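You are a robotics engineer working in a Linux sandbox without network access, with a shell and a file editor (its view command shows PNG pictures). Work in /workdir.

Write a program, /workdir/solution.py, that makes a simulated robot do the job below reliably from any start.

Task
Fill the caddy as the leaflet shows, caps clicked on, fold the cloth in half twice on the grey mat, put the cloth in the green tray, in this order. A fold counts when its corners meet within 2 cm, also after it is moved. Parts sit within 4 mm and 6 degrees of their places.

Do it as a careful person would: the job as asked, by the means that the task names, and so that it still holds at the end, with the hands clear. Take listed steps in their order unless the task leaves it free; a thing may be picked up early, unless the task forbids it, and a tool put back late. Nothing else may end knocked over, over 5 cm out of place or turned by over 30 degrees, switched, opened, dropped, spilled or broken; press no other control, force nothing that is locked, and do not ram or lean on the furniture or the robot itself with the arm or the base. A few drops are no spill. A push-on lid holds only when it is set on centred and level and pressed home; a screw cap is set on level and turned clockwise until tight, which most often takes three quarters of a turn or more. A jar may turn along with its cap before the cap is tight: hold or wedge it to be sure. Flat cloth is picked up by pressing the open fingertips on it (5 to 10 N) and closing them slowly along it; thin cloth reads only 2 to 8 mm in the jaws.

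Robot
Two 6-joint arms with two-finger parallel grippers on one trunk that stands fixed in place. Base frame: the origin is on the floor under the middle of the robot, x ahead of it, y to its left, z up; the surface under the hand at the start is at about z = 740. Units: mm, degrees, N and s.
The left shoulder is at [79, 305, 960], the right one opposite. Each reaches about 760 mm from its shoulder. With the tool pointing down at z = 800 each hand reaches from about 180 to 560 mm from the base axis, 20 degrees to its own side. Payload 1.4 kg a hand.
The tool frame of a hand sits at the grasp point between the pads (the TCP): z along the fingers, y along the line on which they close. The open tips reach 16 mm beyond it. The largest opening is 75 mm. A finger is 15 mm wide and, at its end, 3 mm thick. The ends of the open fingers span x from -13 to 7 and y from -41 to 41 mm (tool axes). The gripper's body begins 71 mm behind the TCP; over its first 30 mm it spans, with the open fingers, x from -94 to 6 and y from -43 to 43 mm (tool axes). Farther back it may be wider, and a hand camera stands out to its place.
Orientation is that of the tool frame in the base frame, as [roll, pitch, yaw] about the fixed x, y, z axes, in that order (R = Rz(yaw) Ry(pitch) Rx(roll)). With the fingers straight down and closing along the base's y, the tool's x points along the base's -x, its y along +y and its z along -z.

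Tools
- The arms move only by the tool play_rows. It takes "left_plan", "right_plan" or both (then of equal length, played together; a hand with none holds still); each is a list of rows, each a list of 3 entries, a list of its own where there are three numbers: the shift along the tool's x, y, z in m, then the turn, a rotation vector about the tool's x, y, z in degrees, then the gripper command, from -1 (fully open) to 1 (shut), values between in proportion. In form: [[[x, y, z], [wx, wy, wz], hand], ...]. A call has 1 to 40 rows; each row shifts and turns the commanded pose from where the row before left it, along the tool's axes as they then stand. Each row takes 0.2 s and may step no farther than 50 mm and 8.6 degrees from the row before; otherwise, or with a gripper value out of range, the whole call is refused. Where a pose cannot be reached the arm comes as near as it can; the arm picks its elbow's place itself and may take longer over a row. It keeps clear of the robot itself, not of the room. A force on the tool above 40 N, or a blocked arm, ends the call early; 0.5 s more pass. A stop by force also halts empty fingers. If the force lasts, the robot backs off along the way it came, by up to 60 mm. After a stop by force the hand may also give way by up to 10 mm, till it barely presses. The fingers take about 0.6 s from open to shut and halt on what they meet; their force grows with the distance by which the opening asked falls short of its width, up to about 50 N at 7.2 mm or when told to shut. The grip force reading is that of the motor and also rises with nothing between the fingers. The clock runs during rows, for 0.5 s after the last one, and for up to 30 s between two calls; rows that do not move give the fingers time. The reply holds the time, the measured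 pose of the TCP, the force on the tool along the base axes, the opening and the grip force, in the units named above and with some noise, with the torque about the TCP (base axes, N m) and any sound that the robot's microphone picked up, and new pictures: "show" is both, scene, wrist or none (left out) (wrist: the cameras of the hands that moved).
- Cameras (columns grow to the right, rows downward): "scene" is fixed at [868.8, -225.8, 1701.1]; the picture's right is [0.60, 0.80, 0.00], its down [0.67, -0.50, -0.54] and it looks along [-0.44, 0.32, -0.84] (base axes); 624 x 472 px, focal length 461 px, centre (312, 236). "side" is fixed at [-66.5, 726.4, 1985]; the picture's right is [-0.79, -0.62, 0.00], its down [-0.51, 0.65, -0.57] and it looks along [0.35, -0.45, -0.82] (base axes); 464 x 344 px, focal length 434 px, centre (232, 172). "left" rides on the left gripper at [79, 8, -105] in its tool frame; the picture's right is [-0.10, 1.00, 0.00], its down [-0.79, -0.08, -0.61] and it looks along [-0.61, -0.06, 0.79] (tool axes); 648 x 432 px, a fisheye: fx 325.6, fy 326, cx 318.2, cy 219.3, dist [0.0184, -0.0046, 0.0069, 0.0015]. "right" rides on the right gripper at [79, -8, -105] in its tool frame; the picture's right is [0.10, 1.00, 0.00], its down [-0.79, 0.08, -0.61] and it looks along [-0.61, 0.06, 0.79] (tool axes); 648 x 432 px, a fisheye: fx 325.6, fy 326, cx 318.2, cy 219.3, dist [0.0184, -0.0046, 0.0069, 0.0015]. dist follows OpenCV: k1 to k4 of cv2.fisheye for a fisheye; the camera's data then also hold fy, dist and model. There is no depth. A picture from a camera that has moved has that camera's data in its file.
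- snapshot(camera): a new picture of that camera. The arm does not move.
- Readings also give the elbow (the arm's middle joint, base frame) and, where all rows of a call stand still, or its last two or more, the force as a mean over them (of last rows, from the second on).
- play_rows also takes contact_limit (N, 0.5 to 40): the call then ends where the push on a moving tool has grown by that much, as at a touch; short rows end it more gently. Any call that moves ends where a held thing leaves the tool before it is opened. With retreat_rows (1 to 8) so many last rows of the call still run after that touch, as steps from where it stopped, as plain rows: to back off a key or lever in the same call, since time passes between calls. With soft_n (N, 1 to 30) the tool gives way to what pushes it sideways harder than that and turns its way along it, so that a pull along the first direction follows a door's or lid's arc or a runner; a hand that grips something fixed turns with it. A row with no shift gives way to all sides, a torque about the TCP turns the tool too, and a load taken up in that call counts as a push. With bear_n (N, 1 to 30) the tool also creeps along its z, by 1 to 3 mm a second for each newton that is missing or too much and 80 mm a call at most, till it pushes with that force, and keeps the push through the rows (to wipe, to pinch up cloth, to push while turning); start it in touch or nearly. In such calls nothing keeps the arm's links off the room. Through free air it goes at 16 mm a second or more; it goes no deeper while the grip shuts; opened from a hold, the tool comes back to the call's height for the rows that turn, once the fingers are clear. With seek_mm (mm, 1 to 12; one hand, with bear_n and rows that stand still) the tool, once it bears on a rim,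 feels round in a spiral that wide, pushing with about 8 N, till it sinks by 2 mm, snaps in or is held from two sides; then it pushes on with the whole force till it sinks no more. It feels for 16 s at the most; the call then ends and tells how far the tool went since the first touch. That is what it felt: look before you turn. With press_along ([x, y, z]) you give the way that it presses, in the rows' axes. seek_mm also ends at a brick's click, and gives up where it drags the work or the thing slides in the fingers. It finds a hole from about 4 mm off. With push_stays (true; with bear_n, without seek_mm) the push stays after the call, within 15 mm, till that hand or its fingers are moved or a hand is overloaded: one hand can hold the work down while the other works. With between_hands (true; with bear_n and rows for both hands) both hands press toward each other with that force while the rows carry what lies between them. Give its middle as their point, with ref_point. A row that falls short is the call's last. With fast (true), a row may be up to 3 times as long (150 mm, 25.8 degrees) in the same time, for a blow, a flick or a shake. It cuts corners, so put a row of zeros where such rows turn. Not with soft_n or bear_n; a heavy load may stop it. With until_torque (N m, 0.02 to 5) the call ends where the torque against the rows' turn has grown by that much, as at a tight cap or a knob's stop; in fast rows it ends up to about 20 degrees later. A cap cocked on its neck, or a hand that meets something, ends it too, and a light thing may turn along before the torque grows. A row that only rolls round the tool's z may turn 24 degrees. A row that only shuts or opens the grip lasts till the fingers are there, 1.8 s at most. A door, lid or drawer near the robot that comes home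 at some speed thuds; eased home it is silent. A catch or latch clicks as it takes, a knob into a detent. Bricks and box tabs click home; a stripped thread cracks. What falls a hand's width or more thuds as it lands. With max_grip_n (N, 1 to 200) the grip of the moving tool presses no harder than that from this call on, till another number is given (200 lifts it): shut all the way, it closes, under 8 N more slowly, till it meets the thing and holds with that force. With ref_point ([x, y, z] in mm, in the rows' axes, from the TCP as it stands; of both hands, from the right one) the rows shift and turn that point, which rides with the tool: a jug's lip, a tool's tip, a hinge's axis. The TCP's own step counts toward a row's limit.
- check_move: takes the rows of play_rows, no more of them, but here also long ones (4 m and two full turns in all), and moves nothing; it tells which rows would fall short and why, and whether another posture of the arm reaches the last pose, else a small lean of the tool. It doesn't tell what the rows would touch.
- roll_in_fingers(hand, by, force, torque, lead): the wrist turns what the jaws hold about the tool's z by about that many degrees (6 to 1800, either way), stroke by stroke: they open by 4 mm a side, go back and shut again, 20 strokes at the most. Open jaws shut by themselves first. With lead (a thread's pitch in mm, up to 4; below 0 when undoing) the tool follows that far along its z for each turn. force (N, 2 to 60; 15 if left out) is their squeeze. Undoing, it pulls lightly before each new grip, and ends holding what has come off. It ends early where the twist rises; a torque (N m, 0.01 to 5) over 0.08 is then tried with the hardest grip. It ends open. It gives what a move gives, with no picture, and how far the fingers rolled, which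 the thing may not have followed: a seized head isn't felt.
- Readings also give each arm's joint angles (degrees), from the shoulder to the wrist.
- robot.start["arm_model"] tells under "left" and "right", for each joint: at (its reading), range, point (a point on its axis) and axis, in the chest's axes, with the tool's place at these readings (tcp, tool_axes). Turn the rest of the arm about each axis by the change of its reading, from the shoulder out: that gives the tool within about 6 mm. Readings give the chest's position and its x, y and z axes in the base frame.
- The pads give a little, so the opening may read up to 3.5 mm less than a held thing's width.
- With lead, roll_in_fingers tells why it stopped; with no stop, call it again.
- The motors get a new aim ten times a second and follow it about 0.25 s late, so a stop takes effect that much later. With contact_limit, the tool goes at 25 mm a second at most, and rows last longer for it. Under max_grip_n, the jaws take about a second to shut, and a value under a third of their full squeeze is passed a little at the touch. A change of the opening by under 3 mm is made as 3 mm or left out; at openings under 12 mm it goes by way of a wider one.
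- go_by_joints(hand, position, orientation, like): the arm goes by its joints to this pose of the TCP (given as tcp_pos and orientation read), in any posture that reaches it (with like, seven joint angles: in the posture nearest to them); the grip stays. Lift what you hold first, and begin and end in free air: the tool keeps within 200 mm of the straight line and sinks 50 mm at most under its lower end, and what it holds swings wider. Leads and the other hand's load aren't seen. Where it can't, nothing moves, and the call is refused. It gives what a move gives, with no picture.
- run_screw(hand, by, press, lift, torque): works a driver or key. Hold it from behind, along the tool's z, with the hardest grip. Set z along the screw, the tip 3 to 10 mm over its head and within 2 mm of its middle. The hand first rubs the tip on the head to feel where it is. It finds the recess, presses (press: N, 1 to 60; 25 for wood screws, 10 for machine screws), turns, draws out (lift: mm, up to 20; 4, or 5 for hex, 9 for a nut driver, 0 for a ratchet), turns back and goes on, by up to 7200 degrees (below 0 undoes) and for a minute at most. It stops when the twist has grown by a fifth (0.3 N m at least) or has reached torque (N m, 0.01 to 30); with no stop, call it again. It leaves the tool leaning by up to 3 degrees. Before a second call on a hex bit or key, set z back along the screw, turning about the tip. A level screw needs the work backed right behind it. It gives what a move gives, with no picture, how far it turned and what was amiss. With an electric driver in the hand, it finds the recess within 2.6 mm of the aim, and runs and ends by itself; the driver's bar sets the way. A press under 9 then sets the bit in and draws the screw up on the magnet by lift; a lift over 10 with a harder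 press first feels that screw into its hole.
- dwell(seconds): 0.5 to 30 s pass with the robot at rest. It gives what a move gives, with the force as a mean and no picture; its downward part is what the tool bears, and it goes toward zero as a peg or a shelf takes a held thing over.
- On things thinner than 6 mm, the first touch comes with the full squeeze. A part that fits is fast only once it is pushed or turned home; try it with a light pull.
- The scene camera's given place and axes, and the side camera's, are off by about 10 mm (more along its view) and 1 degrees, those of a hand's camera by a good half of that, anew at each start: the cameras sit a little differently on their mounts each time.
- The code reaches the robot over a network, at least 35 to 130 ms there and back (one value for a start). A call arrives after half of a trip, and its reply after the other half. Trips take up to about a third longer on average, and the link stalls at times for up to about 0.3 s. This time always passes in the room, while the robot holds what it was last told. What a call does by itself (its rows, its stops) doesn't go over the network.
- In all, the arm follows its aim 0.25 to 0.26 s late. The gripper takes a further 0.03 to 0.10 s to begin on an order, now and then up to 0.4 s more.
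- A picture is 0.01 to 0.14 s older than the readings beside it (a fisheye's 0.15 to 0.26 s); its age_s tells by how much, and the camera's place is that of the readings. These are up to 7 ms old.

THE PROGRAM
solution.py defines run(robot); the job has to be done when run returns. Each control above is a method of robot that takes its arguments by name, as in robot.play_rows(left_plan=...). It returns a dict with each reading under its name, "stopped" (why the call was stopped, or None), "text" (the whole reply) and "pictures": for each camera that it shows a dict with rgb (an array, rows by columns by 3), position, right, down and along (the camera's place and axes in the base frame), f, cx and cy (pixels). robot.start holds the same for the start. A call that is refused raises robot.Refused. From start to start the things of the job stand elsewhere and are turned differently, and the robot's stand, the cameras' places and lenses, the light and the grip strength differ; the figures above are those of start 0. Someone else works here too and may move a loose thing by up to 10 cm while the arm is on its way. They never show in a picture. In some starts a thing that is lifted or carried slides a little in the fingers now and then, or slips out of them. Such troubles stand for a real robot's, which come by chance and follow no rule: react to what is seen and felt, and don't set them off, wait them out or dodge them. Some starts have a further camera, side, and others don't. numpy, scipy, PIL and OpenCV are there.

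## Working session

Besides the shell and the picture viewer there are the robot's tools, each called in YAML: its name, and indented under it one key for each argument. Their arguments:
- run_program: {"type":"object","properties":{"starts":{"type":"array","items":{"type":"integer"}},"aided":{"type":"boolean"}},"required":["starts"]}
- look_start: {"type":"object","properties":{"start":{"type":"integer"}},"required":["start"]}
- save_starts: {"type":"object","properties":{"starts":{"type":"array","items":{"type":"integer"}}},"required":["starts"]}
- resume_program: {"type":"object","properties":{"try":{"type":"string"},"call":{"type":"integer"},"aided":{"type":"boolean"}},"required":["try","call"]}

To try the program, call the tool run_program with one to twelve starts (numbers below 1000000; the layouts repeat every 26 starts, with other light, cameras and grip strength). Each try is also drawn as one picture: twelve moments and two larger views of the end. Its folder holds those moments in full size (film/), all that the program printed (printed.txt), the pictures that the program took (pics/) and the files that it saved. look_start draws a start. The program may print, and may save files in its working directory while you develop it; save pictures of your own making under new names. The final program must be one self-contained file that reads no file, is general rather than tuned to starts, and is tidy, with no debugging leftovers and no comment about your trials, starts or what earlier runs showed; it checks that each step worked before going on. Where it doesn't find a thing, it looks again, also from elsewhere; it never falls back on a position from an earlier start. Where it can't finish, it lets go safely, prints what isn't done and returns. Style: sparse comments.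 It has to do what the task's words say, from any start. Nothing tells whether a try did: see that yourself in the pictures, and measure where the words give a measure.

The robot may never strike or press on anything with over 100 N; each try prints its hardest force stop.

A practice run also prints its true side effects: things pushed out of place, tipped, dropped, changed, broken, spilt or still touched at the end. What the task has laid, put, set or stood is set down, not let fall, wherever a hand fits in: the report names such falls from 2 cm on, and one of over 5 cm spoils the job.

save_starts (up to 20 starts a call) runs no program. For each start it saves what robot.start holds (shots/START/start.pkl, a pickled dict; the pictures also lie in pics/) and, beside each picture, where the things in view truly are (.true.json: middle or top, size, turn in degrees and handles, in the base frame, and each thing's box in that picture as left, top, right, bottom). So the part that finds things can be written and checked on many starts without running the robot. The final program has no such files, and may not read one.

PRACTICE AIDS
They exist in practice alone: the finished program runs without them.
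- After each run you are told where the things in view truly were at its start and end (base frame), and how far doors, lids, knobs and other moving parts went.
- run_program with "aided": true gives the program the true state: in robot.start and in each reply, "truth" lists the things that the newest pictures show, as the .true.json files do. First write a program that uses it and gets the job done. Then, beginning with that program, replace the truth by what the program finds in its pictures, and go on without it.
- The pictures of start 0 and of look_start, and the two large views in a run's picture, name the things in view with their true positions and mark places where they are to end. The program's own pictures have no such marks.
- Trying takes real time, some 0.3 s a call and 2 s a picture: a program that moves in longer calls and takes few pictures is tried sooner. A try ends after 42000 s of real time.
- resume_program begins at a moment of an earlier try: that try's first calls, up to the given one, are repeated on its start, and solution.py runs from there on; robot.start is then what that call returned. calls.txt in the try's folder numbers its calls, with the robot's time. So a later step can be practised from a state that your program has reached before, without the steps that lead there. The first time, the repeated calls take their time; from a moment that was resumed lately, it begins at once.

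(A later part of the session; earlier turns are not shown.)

```bash
cd /workdir && cat src/m_cloth.py
```

```text
SIDE = 308.
HAND = {'left': 1, 'right': -1}
PEEL = [(-178, 80, 50, 40), (-130, 98, 52, 5), (-66, 68, 46, -35), (-20, 20, 26, -45)]
WALL = Pose([-99.5, 0, 14])


class Folder(Pincher):
    """Folds the cloth and puts it into the tray."""

    def near_corners(self):
        """The left and the right corner of the edge that faces the robot."""
        views, (x, y, _) = [], self.mat.p
        for arm in self.arms * 3:
            views += self.tour(arm, self.on_mat(-80, 60 * HAND[arm.side]), 4)
            with suppress(Stuck):
                outline, cut = cloth_outline(views, Map(x - 260, x + 300, y - 320, y + 320, 2), MAT + 2)
                corners = corners_of(outline)
                left, right = map(level, np.roll(corners, -np.argmax(corners @ [-1, 1]), 0)[:2])
                if not cut.any() and abs(norm(left - right) - SIDE) < 25:
                    self.park(arm)
                    return {self.left: left, self.right: right}
        raise Stuck('the cloth was not found lying open')

    def holding(self, arm, spot, way, pitch=0., also=(), lean=0.):
        """The pose that brings the held cloth to a spot."""
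        pose = lambda shifts: self.posture(arm, spot, way, arm.facing, range(-60, 61, 3), pitch, 10, shifts, range(-40, 41, 10), False, lean=lean)
        with suppress(Stuck):
            return pose(also)
        return pose(())

    def pick(self, arm, corner, edges, depth, layers, facings):
        """Looks at a corner, whose edges face two ways, and scoops it up; returns its place and whether it is held."""
        def place():
            options = []
            for twist, facing in product(range(-40, 41, 8), facings):
                with suppress(Stuck):
                    way = rot(2, twist) @ -unit(sum(edges))
                    tool, width = self.astride(arm, corner, way, facing, depth, layers)
                    options.append((slant(tool) ** 2 + .7 * (layers * twist) ** 2 + 500 * (facing != facings[0]), facing, tool, way, width))
            if not options:
                raise Stuck('the cloth is out of reach')
            _, arm.facing, *stance = min(options, key=lambda option: option[0])
            return stance

        for aside in (0, 30, 0, -30, 0):
            tool, _, width = place()
            with suppress(Stuck):
                self.hover(arm, tool.shifted(abs(aside) * UP - aside * level(tool.R[:, 0], 0)), width)
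            view = self.look(arm)
            seen = cloth_corner([view], corner, *edges, self.ground(corner) + 2 * layers - 1, 60)
            self.tell('end ' + arm.side, seen, view)  # dev
            if seen is not None:
                miss = seen - corner
                corner = seen if layers == 1 else corner + miss * min(.4, 4 / max(norm(miss), 1))
                if not aside and (layers > 1 or norm(miss) < 15):
                    break
        facings = [arm.facing]
        tool, way, width = place()
        if jaw(width) != arm.grip:
            self.grip(arm, width)
        return corner, way, self.scoop(arm, tool, way, layers)

    def unroll(self, hinges, layers):
        """Sets the held pleats down, each at a spot and facing a way; the front finger lets go, and the rear one combs and presses them flat.

        Rubbing a tip back and forth on the soft pack bends its crease the other way, so that it stays down."""
        low, wide = 4 + 3 * layers, 42
        tools = {arm: self.holding(arm, spot + low * UP, way, also=[(norm(self.insets[arm]) + 6 + 4 * layers) * way], lean=K('lean', 6)) for arm, (spot, way) in hinges.items()}
        rears = {arm: TIP - [0, np.copysign(wide / 2, tools[arm].R[:, 1] @ way), 0] for arm, (_, way) in hinges.items()}

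        def poses(short, *ups):
            return {arm: [(tools[arm] * Pose(TIP - rears[arm])).shifted(max(norm(self.insets[arm]) - short, 0) * way + up * UP) for up in ups]
                    for arm, (_, way) in hinges.items()}

        self.carry({arm: [tool] for arm, tool in tools.items()}, free=False)
        for arm, tool in tools.items():
            self.settle(arm, (tool * Pose(TIP)).p, TIP, 1.5, 2)
        self.tell('laid%.0f' % slant(tool)); self.rear('laid', hinges)  # dev
        self.carry(poses(np.inf, -2), 6, wide)
        for arm, (tool,) in poses(np.inf, -2).items():
            self.settle(arm, (tool * Pose(rears[arm])).p, rears[arm], 1.5, 1)
        self.rear('open', hinges)  # dev
        for short, rub in K('combs', ((12, 9), (4, 9))) if layers > 1 else ((12, 0),):
            self.carry(poses(short, -2, -2, 1 - low), 5, free=False)
            self.play({arm: np.linspace(arm.order, self.bearing_on(arm, -K('iron', 1.5) * UP, rears[arm]), 4)[1:] for arm in hinges})
            self.rear('iron', hinges)  # dev
            starts = {arm: self.tip(arm) for arm in hinges}
            for on in (-rub, rub / 4):
                self.drag({arm: starts[arm] + on * way for arm, (_, way) in hinges.items()})
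            self.rear('rub', hinges) if rub else 0  # dev
            self.carry(poses(short, 3, 3), 5, free=False)
        self.carry(poses(short, 38), 12, free=False)
        self.rear('up', hinges, layers > 1)  # dev

    def facings(self, arm, edge):
        """The ways round in which a hand may take its corner to lay it at an edge."""
        hand = arm.facing = HAND[arm.side]
        with suppress(Stuck):
            if slant(self.holding(arm, (edge * Pose([0, hand * SIDE / 2, 7])).p, edge.R @ heading(45 * hand))) < 25:
                return -hand, hand
        return [-hand]

    def take_corners(self, corners, edge):
        """Each hand takes a near corner and they pull the edge between them taut."""
        axes = rot(2, bearing(corners[self.left] - corners[self.right]) - 90)
        (ahead, left, _), insets = axes.T, {}
        for more in (0, 0, 4, 4, 12, 20):
            for arm in [arm for arm in self.arms if arm not in insets]:
                hand = HAND[arm.side]
                corners[arm], _, held = self.pick(arm, corners[arm], (-ahead, hand * left), K('h', 30) - 2 * hand + more, 1, self.facings(arm, edge))
                if held:
                    insets[arm] = level(arm.grasp - corners[arm], 0) @ axes
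                else:
                    self.rise(arm)
            if len(insets) == 2:
                down = {arm: arm.tool() for arm in self.arms}
                with suppress(Slipped):
                    self.carry({arm: [down[arm].shifted(30 * UP + HAND[arm.side] * left * shift) for shift in (0, 12)] for arm in self.arms}, free=False)
                log('   insets', *[v[:2].round() for v in insets.values()], 'span %.0f' % ((self.tip(self.left) - self.tip(self.right)) @ left))  # dev
                insets = {arm: inset for arm, inset in insets.items() if arm.opening > HELD}
                if len(insets) == 2:
                    self.insets, self.span = insets, norm(self.tip(self.left) - self.tip(self.right))
                    return
                self.carry({arm: [down[arm].shifted((3 if arm in insets else 30) * UP)] for arm in self.arms})
        raise Stuck('a corner of the cloth could not be picked up')

    def site(self):
        """Where the cloth's far edge is to lie, and the arm that then best reaches both its ends."""
        options = []
        for arm, x, y, yaw in product(self.arms, (15, 0, -15, -30), (-8, 7, 22), (0, -10, 10)):
            edge = self.mat * flat(x, y, 0, yaw)
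            left, right = edge.carry(np.array([[0, SIDE / 2, 0], [0, -SIDE / 2, 0]]))
            tilt = lambda arm, spot, yaw, facing, *leans: slant(self.posture(arm, spot, edge.R @ heading(yaw), facing, *leans, width=60, twists=(-15, 0, 15)))
            cost = (x / 6) ** 4 + .3 * (y - 7) ** 2 + 2 * yaw ** 2 + 4 * max(445 - min(left[0], right[0]), 0) ** 2 + .7 * max(right[0] - 520, 0) ** 2
            with suppress(Stuck):
                if all(cost < option[0] for option in options):
                    tilts = np.array([tilt(self.left, left + 20 * heading(60), 45, -1), 2.5 * tilt(arm, left, -135, 1, [0]), tilt(arm, right, -45, 1)])
                    options.append((cost + tilts @ tilts, edge, arm))
        return min(options, key=lambda option: option[0], default=(0, self.mat, self.left))[1:]

    def far_corners(self, corners, radius):
        left = unit(corners[self.left] - corners[self.right])
        for arm in self.arms:
            view = self.look(arm)
            seen = cloth_corner([view], corners[arm], np.cross(left, UP), HAND[arm.side] * left, MAT + 1, radius)
            self.tell('far ' + arm.side, seen, view)  # dev
            corners[arm] = corners[arm] if seen is None else seen
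        log('  at', *(self.mat.inv().carry(np.array(list(corners.values())))[:, :2].round()))  # dev
        return Pose(sum(corners.values()) / 2, rot(2, bearing(corners[self.left] - corners[self.right]) - 90))

    def stretched(self, edge, back, up, yaw):
        """Where each hand holds its corner, and the way it faces, so far back and up from where the held edge is to lie."""
        return {arm: ((edge * Pose([-back - self.insets[arm][0], HAND[arm.side] * self.span / 2 - K('bias', 3), up])).p,
                      edge.R @ heading(HAND[arm.side] * yaw)) for arm in self.arms}

    def spread(self, edge, *vias):
        self.carry({arm: [self.holding(arm, *self.stretched(edge, *via)[arm]) for via in vias] for arm in self.arms}, 12, free=False)

    def fold_once(self):
        """Both hands take the near corners, draw the cloth to the near part of the mat and lay them on the far ones."""
        self.fixtures[0] = box(-2000, 2000, -2000, 2000, 0, TABLE + 22)
        goal, self.peeler = self.site()
        log('   site', (self.mat.inv() * goal).p[:2], round(bearing(goal.R[:, 0])), self.peeler.side)  # dev
        self.take_corners(self.near_corners(), goal)
        goal = goal * flat(-5, 6, 0, 5)
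        corners = {arm: (goal * Pose([20, HAND[arm.side] * SIDE / 2, 0])).p for arm in self.arms}
        self.spread(goal, (50, 235, 0))
        miss = (goal.inv() * self.far_corners(corners, 70)).p
        self.spread(goal * flat(-np.clip(miss[0], 10, 70), -np.clip(miss[1], -30, 30), 0), (50, 235, 0), (105, 165, 0))
        self.spread(self.far_corners(corners, 70), (135, 130, 10), (65, 62, 32))
        edge = self.far_corners(corners, 40)
        self.spread(edge, (20, 22, 45))
        self.unroll(self.stretched(edge, K('short', 4), 0, 45), 1)
        self.ends = corners
        self.tell('opened')  # dev
        self.even_up(self.peeler, corners[self.left], edge.R.T[:2], K('in1', 9), K('close1', 9), 20)

    def fold_again(self):
        """One hand peels the left end over: first toward the crease, which flips the end, then out to the right corners."""
        arm, corner, target = self.peeler, self.ends[self.left], self.ends[self.right]
        across = unit(target - corner)
        ahead = np.cross(UP, across)
        self.park(self.other(arm))
        for depth in K('deep', (35, 46, 48)):
            corner, way, held = self.pick(arm, corner, (ahead, -across), depth, 2, [1])
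            down = arm.tool()
            self.carry({arm: [down.shifted(22 * UP + 5 * way), self.holding(arm, level(arm.grasp + 42 * way, MAT + 38), way)]}, 12)
            view = self.look(arm)
            self.tell('raised', None, view)  # dev
            if held and not self.left_behind(view, corner + 25 * way, way):
                break
            self.carry({arm: [down.shifted(22 * UP + 5 * way), down.shifted(2 * UP)]}, 8, free=False)
            self.carry({arm: [down.shifted(4 * UP - way * depth / 2)]}, 5, depth)
            self.rise(arm)
        else:
            raise Stuck('the two left corners could not be picked up')
        inset = self.insets[arm] = level(arm.grasp - corner, 0)
        hinge = target + (inset @ ahead + K('hx', -2)) * ahead - (inset @ across - K('hy', 0)) * across
        log('   inset %.0f %.0f' % (inset @ ahead, inset @ across))  # dev
        self.carry({arm: [self.holding(arm, hinge + on * across - back * ahead + up * UP, rot(2, -yaw) @ across) for on, back, up, yaw in K('peel', PEEL)]}, K('step', 12))
        self.unroll({arm: (hinge, unit(across + ahead))}, 2)
        self.stack = target, (ahead, across)
        self.even_up(self.right, *self.stack, K('in2', -1), K('close', 6))

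    def even_up(self, arm, corner, edges, inset, leeway, radius=32):
        """Slides the top layer till its tip lies on the corner below, so far inside it."""
        out = unit(sum(edges))
        self.park(self.other(arm))
        with suppress(Stuck):
            for tries_left in range(K('slides', 4), -1, -1):
                view = self.watch(arm, corner - 15 * out)
                outmost, top = cloth_corner([view], corner, *edges, corner[2] + 3, 30), top_corner(view, corner, out, radius)
                self.tell('above', None, view); C = self.corners(); lo, hi = (2, 3) if norm(C[0] - C[1]) < 150 else (3, 0) if norm(C[3] - corner) < 100 else (2, 1)  # dev
                uv = lambda p: None if p is None else (np.array([out, np.cross(UP, out)]) @ (p - C[lo])).round()  # dev
                log('    c%d%d' % (lo, hi), uv(corner), 'outmost', uv(outmost), 'top', uv(top), uv(C[hi])); top = level(C[hi], corner[2]) if K('truth', 0) else top  # dev
                if top is None or not tries_left:
                    break
                jutting = 0 if outmost is None or norm(outmost - top) < 8 else max((outmost - corner) @ out - 6, 0)
                shift = corner + np.clip((top - corner) @ out, -inset - jutting, -inset) * out - top
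                if norm(shift) < leeway:
                    break
                self.pat(arm, top - 28 * out + 4 * UP, out, K('fs', 1.), shift * min(1, 18 / norm(shift)))

    def left_behind(self, view, corner, inward, share=.5):
        """Tells whether a picture still shows cloth where a corner lay."""
        spots = corner + np.concatenate([depth * rot(2, np.arange(-30, 31, 10)) @ unit(inward) for depth in (12, 15, 18)])
        log('   blue %.2f' % blueness(view, spots), view.sees(spots).sum())  # dev
        return blueness(view, spots) > share

    def tray_place(self):
        return flat(*self.tray.pose.p[:2], TABLE, (bearing(self.tray.pose.R[:, 0]) + 45) % 90 - 45)

    def tray_grip(self, place, goal):
        """The poses in which the right hand holds the tray's near wall before and after it has slid, and turned as far as may be."""
        arm, options, shift = self.right, [], goal.p - place.p
        for facing in (1, -1):
            with suppress(Stuck):
                tool = self.posture(arm, (place * WALL).p, place.R[:, 0], facing, also=[40 * UP, 1.1 * shift, shift + 40 * UP], width=26, skip=[self.tray])
                for part in (1, .5, 0):
                    end = Pose(goal.p, rot(2, part * bearing(goal.R[:, 0] @ place.R)) @ place.R) * place.inv() * tool
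                    options += [(slant(tool) - 60 * part - 5 * facing, tool, end)] * bool(slack(arm.joints(end)) > 2)
        if not options:
            raise Stuck('the tray is out of reach')
        return min(options, key=lambda option: option[0])[1:]

    def shift_tray(self, goal):
        arm = self.right
        for attempt in range(5):
            self.park(self.left)
            place = self.tray_place()
            if norm(goal.p - place.p) < 22 + 2 * attempt and abs(bearing(goal.R[:, 0] @ place.R)) < 11 + 3 * attempt:
                return
            tool, end = self.tray_grip(place, goal)
            self.grip(arm, 26)
            self.travel(arm, arm.joints(tool * Pose(-35 * UP)))
            self.settle(arm, (tool * Pose(TIP - 30 * UP)).p, TIP, 2)
            with suppress(Halted):
                self.glide(arm, tool, 10)
                self.grip(arm, 0, 6, max_grip_n=12)
                self.glide(arm, end, 8, False)
            self.tray.pose = (end * tool.inv() * self.tray.pose).shifted(level(self.tip(arm) - (end * Pose(TIP)).p, 0))
            self.grip(arm, 26)
            self.glide(arm, arm.tool() * Pose(-40 * UP))
            self.find(self.tray)
            log('   tray tilt %.0f' % slant(tool), (self.tray_place().p - goal.p)[:2].round(), '%.0f -> %.0f (%.0f)' % tuple(bearing(p.R[:, 0]) for p in (place, self.tray_place(), goal)))  # dev
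        raise Stuck('the tray could not be slid along')

    def dock(self, corner):
        """A place for the tray beside the mat, within reach and with its diagonal toward the pack."""
        y = self.on_mat(0, -322)[1]
        easy, utmost = SHOULDER['right'][0] + np.sqrt(np.square([490, 512]) - (y - SHOULDER['right'][1]) ** 2)
        x = np.clip(self.tray.pose.p[0], min(corner[0] + 70, easy), np.clip(corner[0] + 70, easy, utmost))
        return flat(x, y, TABLE, np.clip(.4 * (bearing([x, y] - corner[:2]) + 45), -14, 0))

    def trailing(self, spot, way, vias):
        """Poses, so far back and up from a spot, in which the right hand holds the corners along the slope of the pack behind them."""
        return [self.holding(self.right, spot - back * way + up * UP, np.cross(UP, way), pitch=K('pitch', 27) + up * K('slope', .25)) for back, up in vias]

    def all_lifted(self, corner, edges):
        """The left camera looks under the lifted corners for one that has stayed."""
        out, stayed = unit(sum(edges)), False
        with suppress(Stuck):
            view = self.watch(self.left, corner, 80 * edges[0] - 330 * edges[1] + 250 * UP)
            self.tell('lifted', None, view)  # dev
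            stayed = self.left_behind(view, corner - 3 * out, rot(2, -12) @ -out, .8)
        self.park(self.left)
        return not stayed

    def nip(self, corner, edges):
        """The right hand takes the very tips of the corners between its fingers, which twists them but leaves no crease."""
        arm, out = self.right, unit(sum(edges))
        arm.facing = -1
        grip = lambda spot, width: self.posture(arm, spot, np.cross(UP, out), -1, [0], K('pitch', 27), width, [40 * UP], (0, -8, 8, -16, 16))
        for depth, force in zip(K('d', (6, 9, 12, 16)), (3.5, 6, 8, 8)):
            spot = corner - depth * out
            self.hover(arm, grip(spot, 70), 70)
            view = self.look(arm)
            outmost = cloth_corner([view], corner, *edges, MAT + 5)
            self.tell('stack', [corner] + [outmost] * (outmost is not None), view)  # dev
            width = 56 if outmost is None else np.clip(26 + 2.83 * max(edges @ (outmost - spot)), 50, 72)
            self.grip(arm, width)
            if self.straddle(arm, grip(spot, width), force):
                self.tell('gripped')  # dev
                down, lift = arm.tool(), self.trailing(level(self.tip(arm)), out, K('lift', [(0, 20), (6, 45), (20, 70)]))
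                with suppress(Slipped):
                    self.carry({arm: lift}, 8)
                    if arm.opening > HELD and self.all_lifted(corner, edges):
                        return
                    self.carry({arm: lift[::-1] + [down.shifted(2 * UP)]}, 8, free=False)
            self.carry({arm: [arm.tool()] * 4}, 5, 45)
            self.rise(arm)
        raise Stuck('the corners of the pack could not be picked up')

    def tow(self):
        """Draws the pack low over the rim into the tray, so that the upper layers ride along, and lets go."""
        arm, start, tray = self.right, level(self.tip(self.right), TABLE + 4), self.tray_place()
        way = tray.R @ heading(-45)
        skew = bearing(tray.p + 112 * way - start) - bearing(way)
        spot = level(tray.p + K('corner', 110) * rot(2, np.clip(skew / 4, -3, 3)) @ way, TABLE + 4)
        last, high = rot(2, -skew / 3) @ way, K('high', 75)
        first = spot - 105 * last - start
        log('   drape skew %.0f' % skew, 'tilt %.0f' % slant(self.trailing(spot, way, [(0, 7)])[0]))  # dev
        self.carry({arm: self.trailing(start, unit(first), [(-25, high), (20 - norm(first), high)])
                    + self.trailing(spot, last, [(85, high - 15), (30, 35)]) + self.trailing(spot, way, [(0, K('drop', 7))])}, 12)
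        self.turned = rot(2, bearing(way) + skew / 4 + 45)  # dev
        self.tell('down')  # dev
        self.grip(arm, 28)
        spot = level(self.tip(arm), TABLE + 4)
        self.carry({arm: self.trailing(spot, way, [(0, 22), (0, 57)])})
        self.tell('freed')  # dev
        return spot, way

    def flatten(self, corner, out):
        """Pats the corners down if they stand up, which shows from a slant, and evens them up."""
        edges = rot(2, np.array([45, -45])) @ out
        for back in K('pats', (20, 12)):
            views = [self.watch(self.right, corner, offset) for offset in (170 * (UP - out), 200 * UP)]
            tips = [cloth_corner([view], corner, *edges, corner[2], 60) for view in views]
            self.tell('aslant', None, views[0])  # dev
            if any(tip is None for tip in tips):
                return
            slopes = [(tip - view.pose.p) @ out / (view.pose.p - corner)[2] for tip, view in zip(tips, views)]
            height = (tips[1] - tips[0]) @ out / (slopes[1] - slopes[0])
            log('    height %.0f' % height, (self.corners()[[2, 1, 0, 3], 2] - corner[2]).round())  # dev
            if height < K('stand', 17):
                return self.even_up(self.right, level(tips[1], corner[2]), edges, K('in3', 6), K('close3', 11))
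            self.pat(self.right, corner - back * out + 3 * UP, out)
            self.tell('patted')  # dev

    def stow(self):
        """The right hand draws the tray within reach, tows the pack into it and slides it back."""
        corner, edges = self.stack
        self.find(self.tray)
        home = self.tray_place()
        self.shift_tray(self.dock(corner))
        self.nip(corner, edges)
        corner, out = self.tow()
        with suppress(Stuck):
            self.flatten(corner, out)
        self.shift_tray(home)
        if blueness(self.find(self.tray), self.tray.pose.carry(circle(0, 0, 8, 45))) < .8:
            raise Stuck('the cloth does not lie in the tray')
```

```bash
cd /workdir && cat t76.py && python3 t76.py 146 153 | cut -c1-200 && cat var.sh && cat dev/cgo.py 2>/dev/null | head -60; ls dev
```

```text
# t76.py LO HI: tips in the nip: (along out from TIP, up) at gripped
import sys,glob,re,off,os,numpy as np
G={'__name__':'x'};exec(open('solution.py').read(),G);globals().update({k:v for k,v in G.items() if k[0]!='_'})
import glob
rows=[]
for d in glob.glob('runs/1[4-9][0-9]_start*'):
    r=int(d[5:8]);S=d.split('start')[1]
    if not int(sys.argv[1])<=r<=int(sys.argv[2]) or not os.path.exists('tmp/cal/%s.pkl'%S): continue
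    t=open(d+'/out.txt',errors='ignore').read()
    m=re.search(r'\nstack +(\d+).*?err (\S+).*?pinch right tilt (\d+) z (\S+) (\S+) -> (\S+) inner slid (\S+) opening (\S+)\ngripped +(\d+)',t,re.S)
    if not m: continue
    B=undump('tmp/cal/%s.pkl'%S);arm=B['right'];R={n:x for n,_,_,x in off.load(d+'/log.pkl')}
    M=[x for x in R[0]['truth'] if x['name']=='grey mat'][0]['top'];X=B['mat']*flat(M[0],M[1],MAT).inv()
    cs=lambda n:X.carry(np.array([x for k in range(n,0,-1) for x in R[k].get('truth') or [] if x['name']=='cloth'][0]['own_corners'],float))
    n=int(m[9]);arm.read(R[n]);T=arm.tool();tip=(T*Pose(TIP)).p;out=unit(level(-T.R[:,0],0));F=np.array([out,np.cross(UP,out),UP])
    A=(cs(int(m[1]))-tip)@F.T;C=(cs(n)-tip)@F.T
    l=re.search(r'\nlifted.*SPREAD (\d+).* (\S+) \n',t);dn=re.search(r'\ndown.*SPREAD (\d+).* (\S+) \n',t)
    res='LIFT' if l and int(l[1])>55 else 'TOW ' if dn and int(dn[1])>55 else 'ok  '
    rows.append('%s %-6s op%s sl%s c2 %.0f,%.0f>%.0f,%.0f,%.0f c1 %.0f,%.0f c0 %.0f,%.0f c3 %.0f,%.0f'%(res,d[5:].replace('_start','/'),m[8],m[7][1:3],*A[2,:2],*C[2],*C[1,::2],*C[0,::2],*C[3,::2]))
print('\n'.join(sorted(rows)))
LIFT 146/12 op2.7 sl29 c2 -0,7>-1,7,-4 c1 -12,-4 c0 40,3 c3 13,12
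LIFT 147/1  op3.8 sl24 c2 2,-10>1,0,-4 c1 -0,-4 c0 26,13 c3 1,15
LIFT 149/0  op4.0 sl43 c2 1,11>-1,7,-5 c1 10,-1 c0 12,-4 c3 -13,1
LIFT 149/20 op4.9 sl24 c2 2,-13>1,-12,-4 c1 -6,3 c0 0,18 c3 -26,30
LIFT 151/23 op2.9 sl23 c2 3,-12>2,-8,-6 c1 2,-6 c0 16,7 c3 -9,2
TOW  146/0  op4.4 sl34 c2 6,11>4,1,-2 c1 1,4 c0 30,7 c3 13,11
TOW  147/13 op4.4 sl29 c2 7,0>6,-0,-2 c1 0,0 c0 15,2 c3 8,6
TOW  149/1  op4.3 sl32 c2 5,-2>2,0,-1 c1 3,-0 c0 8,2 c3 3,30
TOW  149/23 op14.2 sl23 c2 5,-7>2,0,-1 c1 -8,13 c0 2,5 c3 3,4
TOW  151/1  op3.2 sl34 c2 6,3>2,0,-2 c1 -7,-1 c0 9,10 c3 -0,11
TOW  153/15 op3.5 sl31 c2 3,-4>1,0,-1 c1 -3,-0 c0 13,-0 c3 -3,9
TOW  153/18 op3.7 sl29 c2 5,-2>3,2,-1 c1 -5,-0 c0 9,-1 c3 3,18
TOW  153/22 op4.3 sl46 c2 6,13>3,-2,-4 c1 1,-3 c0 17,21 c3 14,19
ok   146/14 op2.8 sl19 c2 4,-7>1,0,-2 c1 7,0 c0 2,13 c3 -4,14
ok   146/3  op2.8 sl20 c2 5,-2>4,0,-2 c1 2,-1 c0 5,7 c3 -1,10
ok   146/4  op4.0 sl21 c2 6,-5>4,0,-1 c1 8,-2 c0 3,-1 c3 3,10
ok   146/5  op2.3 sl18 c2 4,-6>1,-0,-2 c1 -5,-1 c0 -8,1 c3 -16,16
ok   147/12 op2.0 sl21 c2 4,-4>3,-0,-1 c1 3,0 c0 5,1 c3 -1,3
ok   147/14 op3.4 sl24 c2 4,-4>1,-1,-3 c1 -0,-1 c0 10,10 c3 -4,4
ok   147/3  op2.5 sl20 c2 5,-4>4,-0,-2 c1 3,-1 c0 3,1 c3 0,3
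ok   148/0  op1.7 sl20 c2 -1,-2>-3,1,-1 c1 -6,-0 c0 -8,2 c3 -12,9
ok   148/13 op13.3 sl20 c2 7,-4>4,-0,-2 c1 2,-1 c0 7,4 c3 7,5
ok   148/15 op3.1 sl27 c2 3,-8>-3,1,-1 c1 5,-1 c0 7,9 c3 -7,24
ok   148/18 op3.0 sl27 c2 7,-2>6,1,-1 c1 6,0 c0 6,14 c3 -22,31
ok   148/2  op2.6 sl21 c2 6,-4>3,1,-2 c1 -1,0 c0 -8,1 c3 -13,12
ok   148/22 op2.7 sl20 c2 5,-5>2,0,-2 c1 1,-1 c0 -3,0 c3 -2,2
ok   148/23 op3.1 sl46 c2 3,13>-3,-1,-3 c1 -9,0 c0 16,15 c3 -9,14
ok   148/4  op2.1 sl23 c2 5,-7>2,0,-1 c1 6,-0 c0 -1,2 c3 -18,19
ok   148/5  op1.6 sl19 c2 0,-7>-2,-0,-3 c1 -7,-1 c0 -8,0 c3 -9,3
ok   149/13 op2.0 sl22 c2 6,-4>3,1,-2 c1 -5,-1 c0 -0,-1 c3 1,0
ok   149/15 op2.9 sl26 c2 4,-4>2,0,-2 c1 1,-1 c0 2,0 c3 -3,3
ok   149/18 op4.8 sl28 c2 9,-5>8,1,-2 c1 -9,14 c0 13,3 c3 3,15
ok   149/2  op3.5 sl25 c2 4,-0>2,1,-2 c1 -3,-1 c0 6,2 c3 2,2
ok   149/22 op2.0 sl32 c2 5,-4>3,1,-2 c1 3,-1 c0 10,8 c3 -22,28
ok   149/24 op2.0 sl21 c2 3,-3>3,-0,-3 c1 1,-1 c0 1,-1 c3 -3,2
ok   149/4  op2.1 sl22 c2 6,-3>5,0,-2 c1 5,-1 c0 6,8 c3 -3,13
ok   151/0  op3.8 sl26 c2 7,-3>5,2,-0 c1 2,1 c0 2,-1 c3 1,18
ok   151/14 op1.9 sl15 c2 2,-10>-0,-0,-2 c1 -8,0 c0 3,-1 c3 -0,0
ok   151/15 op3.3 sl29 c2 6,-5>3,0,-1 c1 -7,-0 c0 11,7 c3 -1,12
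ok   151/18 op3.0 sl28 c2 7,-1>6,1,-1 c1 5,-0 c0 3,13 c3 1,12
ok   151/22 op3.1 sl33 c2 7,-0>6,-1,-2 c1 8,6 c0 18,-2 c3 8,8
ok   151/24 op2.4 sl21 c2 4,-5>5,-0,-2 c1 6,-0 c0 6,1 c3 3,2
ok   151/3  op2.5 sl22 c2 5,-4>3,1,-2 c1 3,-1 c0 2,0 c3 1,1
ok   151/4  op2.5 sl34 c2 8,-1>5,-1,-2 c1 7,-0 c0 21,8 c3 -13,21
ok   151/5  op2.1 sl18 c2 4,-8>2,-0,-3 c1 1,-1 c0 2,0 c3 0,1
ok   153/14 op3.1 sl22 c2 6,-7>4,-0,-1 c1 3,-0 c0 6,13 c3 -1,9
ok   153/20 op3.5 sl22 c2 6,-7>-1,-0,-2 c1 9,-2 c0 -3,9 c3 -6,12
ok   153/23 op2.6 sl47 c2 2,11>6,-2,-3 c1 -7,3 c0 14,11 c3 -4,-0
ok   153/24 op3.2 sl18 c2 5,-8>2,-0,-2 c1 -0,-1 c0 5,2 c3 -1,5
ok   153/3  op3.1 sl21 c2 6,-3>3,0,-2 c1 0,-1 c0 9,9 c3 -2,5
#!/bin/bash
# var.sh FROM 'variants' builds...
echo "$1" > tmp/from; echo "$2" > tmp/variants; rm -rf tmp/lock; mkdir tmp/lock; shift 2; python3 build.py "$@"
def run(robot):
    robot = Rec(robot); t0 = time.time(); S = os.getcwd().split('start')[-1].split('_')[0]; f = '/workdir/tmp/cal/%s.pkl' % S
    try:
        pick_variant(); THICK.update(K('thick', {})); PRESS.update(K('press', {}))
        if robot.start['clock'] > 1: b = restore(Folder, robot); b.__dict__.setdefault('snaps', 0)
        elif os.path.exists(f):
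            b = Folder.__new__(Folder); b.__dict__.update(undump(f, robot)); b.__dict__.setdefault('snaps', 0)
            for a in b.arms: a.lead[:] = 0; a.grip = -1.; a.read(robot.start); a.order = a.q.copy()
            b.park(b.right); b.park(b.left)
        else: b = Folder(robot); b.calibrate(); dump(b.__dict__, f)
        if not b.things:
            b.furnish()
            if b.bottle.pose.p[1] < b.mat.p[1] + 275 or S == "5": b.find(b.caddy); b.place(b.bottle); b.park(b.left); b.park(b.right); log('CLEARED')
        b.fixtures[0] = box(-2000, 2000, -2000, 2000, 0, TABLE + 22); stage = getattr(b, 'stage', 0)
        for k, name in enumerate(K('steps', ['fold_once', 'fold_again', 'stow'])):
            if k < stage: continue
            getattr(b, name)(); b.park(b.left); b.park(b.right); b.shot(name); b.tell(name.upper()); b.stage = k + 1; checkpoint(b, name.replace('_', '-'))
    except Stuck as e: log('STUCK', e, *[f.name for f in traceback.extract_tb(e.__traceback__)][2:])
    except Exception: print(traceback.format_exc()[-300:]); log(traceback.format_exc())
    print('calls', robot.n, 'real %.0f' % (time.time() - t0))
ax.py
cd1.py
cd2.py
cdbg.py
cgo.py
cl.py
cl1.py
cl10.py
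cl11.py
cl12.py
cl13.py
cl14.py
cl2.py
cl3.py
cl4.py
cl5.py
cl6.py
cl7.py
cl8.py
cl9.py
cm.py
ctl1.py
dbg.py
f2.py
fallback134.txt
full.py
go.py
le.py
ls.py
np.py
old10_cloth.txt
old11_cloth.txt
old12_cloth.txt
old12_pinch.txt
old13_c_arm.txt
old13_f_things.txt
old13_i_plan.txt
old13_j_hands.txt
old13_k_caddy.txt
old13_l_pinch.txt
old13_m_cloth.txt
old14_f_things.txt
old14_g_motion.txt
old14_i_plan.txt
old14_j_hands.txt
old14_l_pinch.txt
old14_m_cloth.txt
old15_g_motion.txt
old15_l_pinch.txt
old15_m_cloth.txt
old16_l_pinch.txt
old16_m_cloth.txt
old2_l_pinch.txt
old2_m_cloth.txt
old3_l_pinch.txt
old3_m_cloth.txt
old4_l_pinch.txt
old4_m_cloth.txt
old5_l.txt
old5_m.txt
old6_cloth.txt
old6_pinch.txt
old7_cloth.txt
old7_pinch.txt
old8_cloth.txt
old8_pinch.txt
old9_cloth.txt
old_m_cloth.txt
ph.py
probe.py
pw.py
rec.py
sc.py
sl.py
sm.py
sp.py
st1.py
st2.py
st3.py
st4.py
surv.py
survey1.py
tw.py
wk.py
```

```bash
cd /workdir && cat src/g_motion.py src/n_run.py && cat src/c_arm.py
```

```text
PARK = {'left': np.array([10., -28., 98., 85., 0., 0.]), 'right': np.array([-25., -28., 98., 85., 0., 0.])}
EFFORT = np.array([1.5, 1.5, 1., .7, .7, .4])
ROBOT = [box(-100, 170, -430, 430, 785, 860), rod(860, 1800, 50)] + [rod(-100, 40, 62).at(Pose(p)) for p in SHOULDER.values()]


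def jaw(width):
    return float(np.clip(1 - 2 * width / OPEN, -1, 1))


def resample(values, times):
    return np.stack([np.interp(times, np.arange(len(values)), column) for column in np.transpose(values)], -1)


class Motion:
    """Moves the arms among the obstacles."""

    def __init__(self, robot):
        self.robot = robot
        self.left, self.right = self.arms = [Arm(side, robot.start) for side in ('left', 'right')]
        self.fixtures, self.things = [], []
        self.chance = np.random.default_rng(1)
        self.snaps = 0

    def other(self, arm):
        return self.right if arm is self.left else self.left

    def scenery(self, skip=()):
        return [solid for thing in self.things if thing not in skip and all(thing is not arm.held for arm in self.arms)
                for solid in thing.solids()]

    def obstacles(self, arm, skip=()):
        return self.fixtures + [solid.at(arm.base) for solid in ROBOT] + self.scenery(skip)

    def play(self, orders, grips=None, **options):
        """Sends each arm its motor orders, cut into rows that the robot accepts."""
        if not all(np.isfinite(o).all() for o in orders.values()):
            raise Stuck('a pose is out of reach')
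        orders = {arm: np.clip(o, Q_LOW + .3, Q_HIGH - .3) for arm, o in orders.items()}
        sizes = [np.maximum(norm(shift) / 42, norm(swing) / 7.5) for shift, swing in (arm.steps(o) for arm, o in orders.items())]
        times = np.concatenate([k + np.arange(1, n + 1) / n for k, n in enumerate(np.max(sizes, 0).astype(int) + 1)])
        rows = {arm: resample(np.c_[np.r_[[arm.order], o], np.r_[arm.grip, [arm.grip] * len(o) if grips is None else grips]], times)
                for arm, o in orders.items()}
        for part in np.array_split(np.arange(len(times)), (len(times) + 39) // 40):
            plans = {arm.side + '_plan': arm.rows(r[part, :6], r[part, 6]) for arm, r in rows.items()}
            try:
                reply = self.robot.play_rows(**plans, **options)
            except self.robot.Refused as refusal:
                raise Stuck(str(refusal))
            self.snaps += any(line.startswith('heard') and ('snap' in line or 'click' in line) for line in reply['text'].splitlines())
            for arm, r in rows.items():
                arm.order, arm.grip = r[part[-1], :6], r[part[-1], 6]
                arm.read(reply)
            if reply['stopped'] or 'fell short' in reply['text'] or 'out of reach' in reply['text']:
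                for arm in rows:
                    arm.order = arm.q.copy()
                raise (Slipped if 'held thing' in reply['text'] else Halted)(reply['stopped'] or 'a pose was out of reach')
        return reply

    def follow(self, paths, free=True):
        """Takes the arms along paths of joint angles; in free air, what they miss corrects the next orders."""
        self.play({arm: arm.orders(path) for arm, path in paths.items()})
        for arm, path in paths.items():
            if free:
                arm.order = arm.order + .4 * np.clip(arm.q - path[-1], -1.5, 1.5)

    def glide(self, arm, goal, step=20., free=True):
        path = arm.line(goal, step)
        if slack(path).min() < -1:
            raise Stuck('a straight move is out of reach')
        self.follow({arm: path}, free)

    def nudge(self, arm, shift, point=(0., 0., 0.), rows=1, free=True):
        """Shifts a point of the tool a little, by the three strong joints, which move more finely than the wrist."""
        change = np.linalg.solve(arm.levers(point)[:, :3], shift)
        moved = np.r_[np.abs(change) > .025, [False] * 3]
        path = arm.q + np.outer(np.arange(1, rows + 1) / rows, np.r_[change, 0, 0, 0] * moved)
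        self.play({arm: np.where(moved, arm.orders(path), arm.order)})
        if free:
            arm.order = arm.order + .5 * moved * np.clip(arm.q - path[-1], -1, 1)

    def settle(self, arm, target, point=(0., 0., 0.), within=.7, tries=4):
        for _ in range(tries):
            miss = target - (arm.tool() * Pose(point)).p
            if norm(miss * [1, 1, .5]) < within:
                break
            self.nudge(arm, miss, point, int(norm(miss) / 10) + 1)

    def grip(self, arm, width, rows=4, **options):
        for _ in range(3):
            with suppress(Halted):
                return self.play({arm: [arm.order] * rows}, [jaw(width)] * rows, **options)
        raise Stuck('the fingers do not move')

    def bearing_on(self, arm, force, point):
        """Motor orders with which a point of the tool pushes with a force on what it touches."""
        give = np.degrees(force @ arm.levers(point)) / STIFFNESS
        arm.lead = np.sign(give)
        return arm.q + give + STICTION * np.tanh(give / .3)

    def look(self, arm):
        reply = self.play({arm: [arm.order]}, show='wrist')
        return View(arm, reply['pictures'][arm.side]['rgb'])

    def route(self, arm, goal, margin=25.):
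        """Joint angles to pass on a free way to the goal."""
        solids, load = self.obstacles(arm) + self.other(arm).solids(), arm.load()
        ends = np.array([arm.q, goal])
        tools = arm.tool(ends)
        near = gap(solids, arm.balls(ends, arm.opening, load), margin)
        if near[1] < -8:
            raise Stuck('something is in the way of the arm')

        def clear(q):
            way = norm(arm.tool(q).p[:, None] - tools.p)
            need = np.minimum((near + .2 * way).min(1), margin) - 2
            return (gap(solids, arm.balls(q, arm.opening, load), margin) >= need) & (slack(q) >= min(0, slack(ends).min()))

        nodes = [ends - [0, lift, 0, 0, 0, 0] for lift in (5, 10, 17, 25, 35)]
        nodes += [arm.joints(tools.shifted(way * d)) for d in (30, 70, 130) for way in (UP, -tools.R[..., 2], UP - tools.R[..., 2])]
        nodes += [np.c_[ends[:, 0], [PARK[arm.side][1:]] * 2]]
        nodes += [ends - [0, 12, 0, 0, 0, 0] + self.chance.normal(0, 12, (2, 6)) / EFFORT for _ in range(20)]
        nodes = np.concatenate(nodes)
        nodes = nodes[slack(nodes) > 0]
        nodes = np.r_[ends, nodes[clear(nodes)]]
        cost, passed = norm((nodes[:, None] - nodes) * EFFORT) + 4, set()
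        while True:
            length, before = sparse.csgraph.dijkstra(cost, False, 1, True)
            if np.isinf(length[0]):
                raise Stuck('there is no free way for the arm')
            way = [0]
            while way[-1] != 1:
                way.append(before[way[-1]])
            for a, b in zip(way, way[1:]):
                if (a, b) not in passed and not clear(np.linspace(nodes[a], nodes[b], int(cost[a, b] / 1.5) + 2)).all():
                    cost[a, b] = cost[b, a] = 0
                    break
                passed.add((a, b))
            else:
                return nodes[way[1:]]

    def travel(self, arm, goal):
        if np.abs(goal - arm.q).max() > 1:
            self.follow({arm: arm.sweep(self.route(arm, goal))})

    def park(self, arm):
        self.travel(arm, PARK[arm.side])
class Job(Folder):
    def survey(self):
        self.calibrate()
        self.furnish()

    def clear_off(self):
        for arm in self.arms:
            with suppress(Stuck):
                self.park(arm)
        self.park(self.left)

    def give_up(self):
        """Sets down whatever the hands hold, and takes them away."""
        self.rescue()
        arms = [arm for arm in self.arms if not arm.held and HELD < arm.opening < 9]
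        with suppress(Stuck):
            if arms:
                self.carry({arm: [arm.tool().shifted((MAT + 35 - self.tip(arm)[2]) * UP)] for arm in arms})
        for arm in arms:
            with suppress(Stuck):
                self.grip(arm, 40)
                self.rise(arm)
        with suppress(Stuck):
            self.clear_off()


def run(robot):
    job = Job(robot)
    steps = {'finding the things': job.survey, 'filling the caddy': job.fill, 'the first fold': job.fold_once,
             'the second fold': job.fold_again, 'putting the cloth into the tray': job.stow}
    for k, step in enumerate(steps.values()):
        try:
            step()
            job.clear_off()
        except Stuck as trouble:
            job.give_up()
            print(f'Stopped, as {trouble}. Not done: ' + ', '.join(list(steps)[k:]))
            return
    print('Done')
FLEX = np.array([0., .035, .065, .13, .35, 0.])
BACKLASH = .11
STICTION = np.array([.24, .25, .2, .15, .15, .15])
STIFFNESS = np.radians([80e3, 80e3, 80e3, 10e3, 10e3, 10e3])
LINK_MASS = [0., 1.47, .98, .47, .4, .8]
OPEN = 75.


class Stuck(Exception):
    """A step that did not work."""


class Lost(Stuck):
    """A thing that is nowhere to be seen."""


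class Halted(Stuck):
    """A move that ended early."""


class Slipped(Halted):
    """A thing that has left the fingers."""


def joint_axes(frames):
    return [frame[..., k] for frame, k in zip(frames, (2, 1, 1, 1, 2, 0))]


def droop(side, q):
    """Degrees by which the links hang off their motors under their own weight."""
    origins, frames, _, _ = chain(side, q)
    centres = [origins[0], (origins[1] + origins[2]) / 2, (origins[2] + origins[3]) / 2 + 20 * frames[2][..., 2],
               (origins[3] + origins[4]) / 2, origins[4] + 20 * frames[4][..., 0], origins[4] + frames[5] @ [80., 0., -10.]]
    torque = np.stack([sum(np.sum(np.cross(centres[k] - origins[j], -.00981 * LINK_MASS[k] * UP) * axis, -1)
                           for k in range(j, 6)) for j, axis in enumerate(joint_axes(frames))], -1)
    return FLEX * torque + BACKLASH * np.tanh(torque / .05)


class Arm:
    """One arm. Its joint angles are those of the motors; its poses are true ones, as far as it is calibrated."""

    def __init__(self, side, reply):
        self.side = side
        self.offsets = np.zeros(6)
        self.mount = Pose(*MOUNT[side])
        self.base = Pose()
        self.lens = Lens(reply['pictures'][side])
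        self.lead = np.zeros(6)
        self.grip = -1.
        self.held = self.hold = self.grasp = None
        self.read(reply)
        self.order = self.q.copy()

    def read(self, reply):
        self.q = inverse(self.side, *pose_of(reply, self.side))
        if not np.all(np.abs(self.q - joints_of(reply, self.side)) < 3):
            self.q = joints_of(reply, self.side)
        self.q[0] -= BACKLASH * self.lead[0]
        self.opening = reply[self.side + '_grip_width']
        self.force = np.array(reply.get(self.side + '_mean force', reply[self.side + '_ft_force']), float)

    def tool(self, q=None):
        q = self.q if q is None else q
        return self.base * Pose(*forward(self.side, q + self.offsets + droop(self.side, q)))

    def joints(self, tool):
        local = (self.base.inv() * tool)[...]
        q = inverse(self.side, local.p, local.R) - self.offsets
        return q - droop(self.side, q - droop(self.side, q))

    def balls(self, q, opening, load=None):
        """Balls that cover the arm from the elbow on, and what it holds."""
        origins, frames, _, _ = chain(self.side, q + self.offsets)
        fore = [origins[2] + frames[2] @ [x, 0., z] for x, z in ((0, 0), (60, 55), (120, 60), (180, 60), (245, 60))]
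        centres = self.base.carry(np.stack(fore + [origins[4], origins[4] + 55 * frames[4][..., 2]], -2))
        radii = np.broadcast_to(np.array([48., 38, 36, 36, 44, 44, 42])[:, None], centres.shape[:-1] + (1,))
        hand = hand_balls(self.side, opening)
        hand = hand if load is None else np.r_[hand, load]
        return np.concatenate([carry_balls(self.tool(q), hand), np.concatenate([centres, radii], -1)], -2)

    def load(self):
        return carry_balls(self.hold, self.held.shape.balls) if self.held else None

    def solids(self):
        """The arm as an obstacle for the other one."""
        balls, half = self.balls(self.q, self.opening)[-8:], self.opening / 2
        balls = np.r_[balls, [[*(balls[1, :3] + SHOULDER[self.side]) / 2, 70]]]
        hand = [box(-97, 9, -47, 47, -103, -69), box(0, 97, -26, 26, -123, -87)]
        hand += [box(x, 7, -half - thick, half + thick, z - 18, z) for x, thick, z in ((-24, 5, 16), (-43, 12, -2), (-62, 19, -20), (-88, 27, -38), (-88, 27, -52))]
        return [Solid(Pose(centre), [0, 0, 0], pad=r) for *centre, r in balls] + [solid.at(self.tool()) for solid in hand]

    def levers(self, point, q=None):
        """Millimetres that a point of the tool moves for a degree of each joint."""
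        q = self.q if q is None else q
        return ((self.tool(q + .01 * np.eye(6)) * Pose(point)).p - (self.tool(q) * Pose(point)).p).T / .01

    def line(self, goal, step=25., start=None):
        start = start or self.tool()
        n = int(max(norm(goal.p - start.p) / step, norm(turn_of(start.R.T @ goal.R)) / 5)) + 1
        return self.joints(start.toward(goal, np.arange(1, n + 1) / n))

    def sweep(self, vias, step=30.):
        """A path through joint space, in steps that rows can take."""
        path, start = [], self.q
        for via in vias:
            poses = self.tool(np.linspace(start, via, 25))
            shift = norm(np.diff(poses.p, axis=0)).max()
            swing = norm(turn_of(np.swapaxes(poses.R[:-1], 1, 2) @ poses.R[1:])).max()
            ticks = np.linspace(0, 1, int(24 * max(shift / step, swing / 6)) + 2)
            path += list(start + np.outer(np.r_[ticks[1] / 2, ticks[1:-1], 1 - ticks[1] / 3, 1], via - start))
            start = via

    def orders(self, path):
        """Motor orders for a path: each joint is led by as much as friction keeps it back."""
        orders, last = [], self.q
        for q in path:
            moved = np.abs(q - last) > .02
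            self.lead = np.where(moved, np.sign(q - last), self.lead)
            last = np.where(moved, q, last)
            orders.append(last + STICTION * self.lead)
        return np.array(orders)

    def steps(self, orders):
        poses = Pose(*forward(self.side, np.r_[[self.order], orders]))
        steps = poses[:-1].inv() * poses[1:]
        return steps.p, turn_of(steps.R)

    def rows(self, orders, grips):
        return [[(p / 1000).tolist(), w.tolist(), float(g)] for p, w, g in zip(*self.steps(orders), grips)]
```

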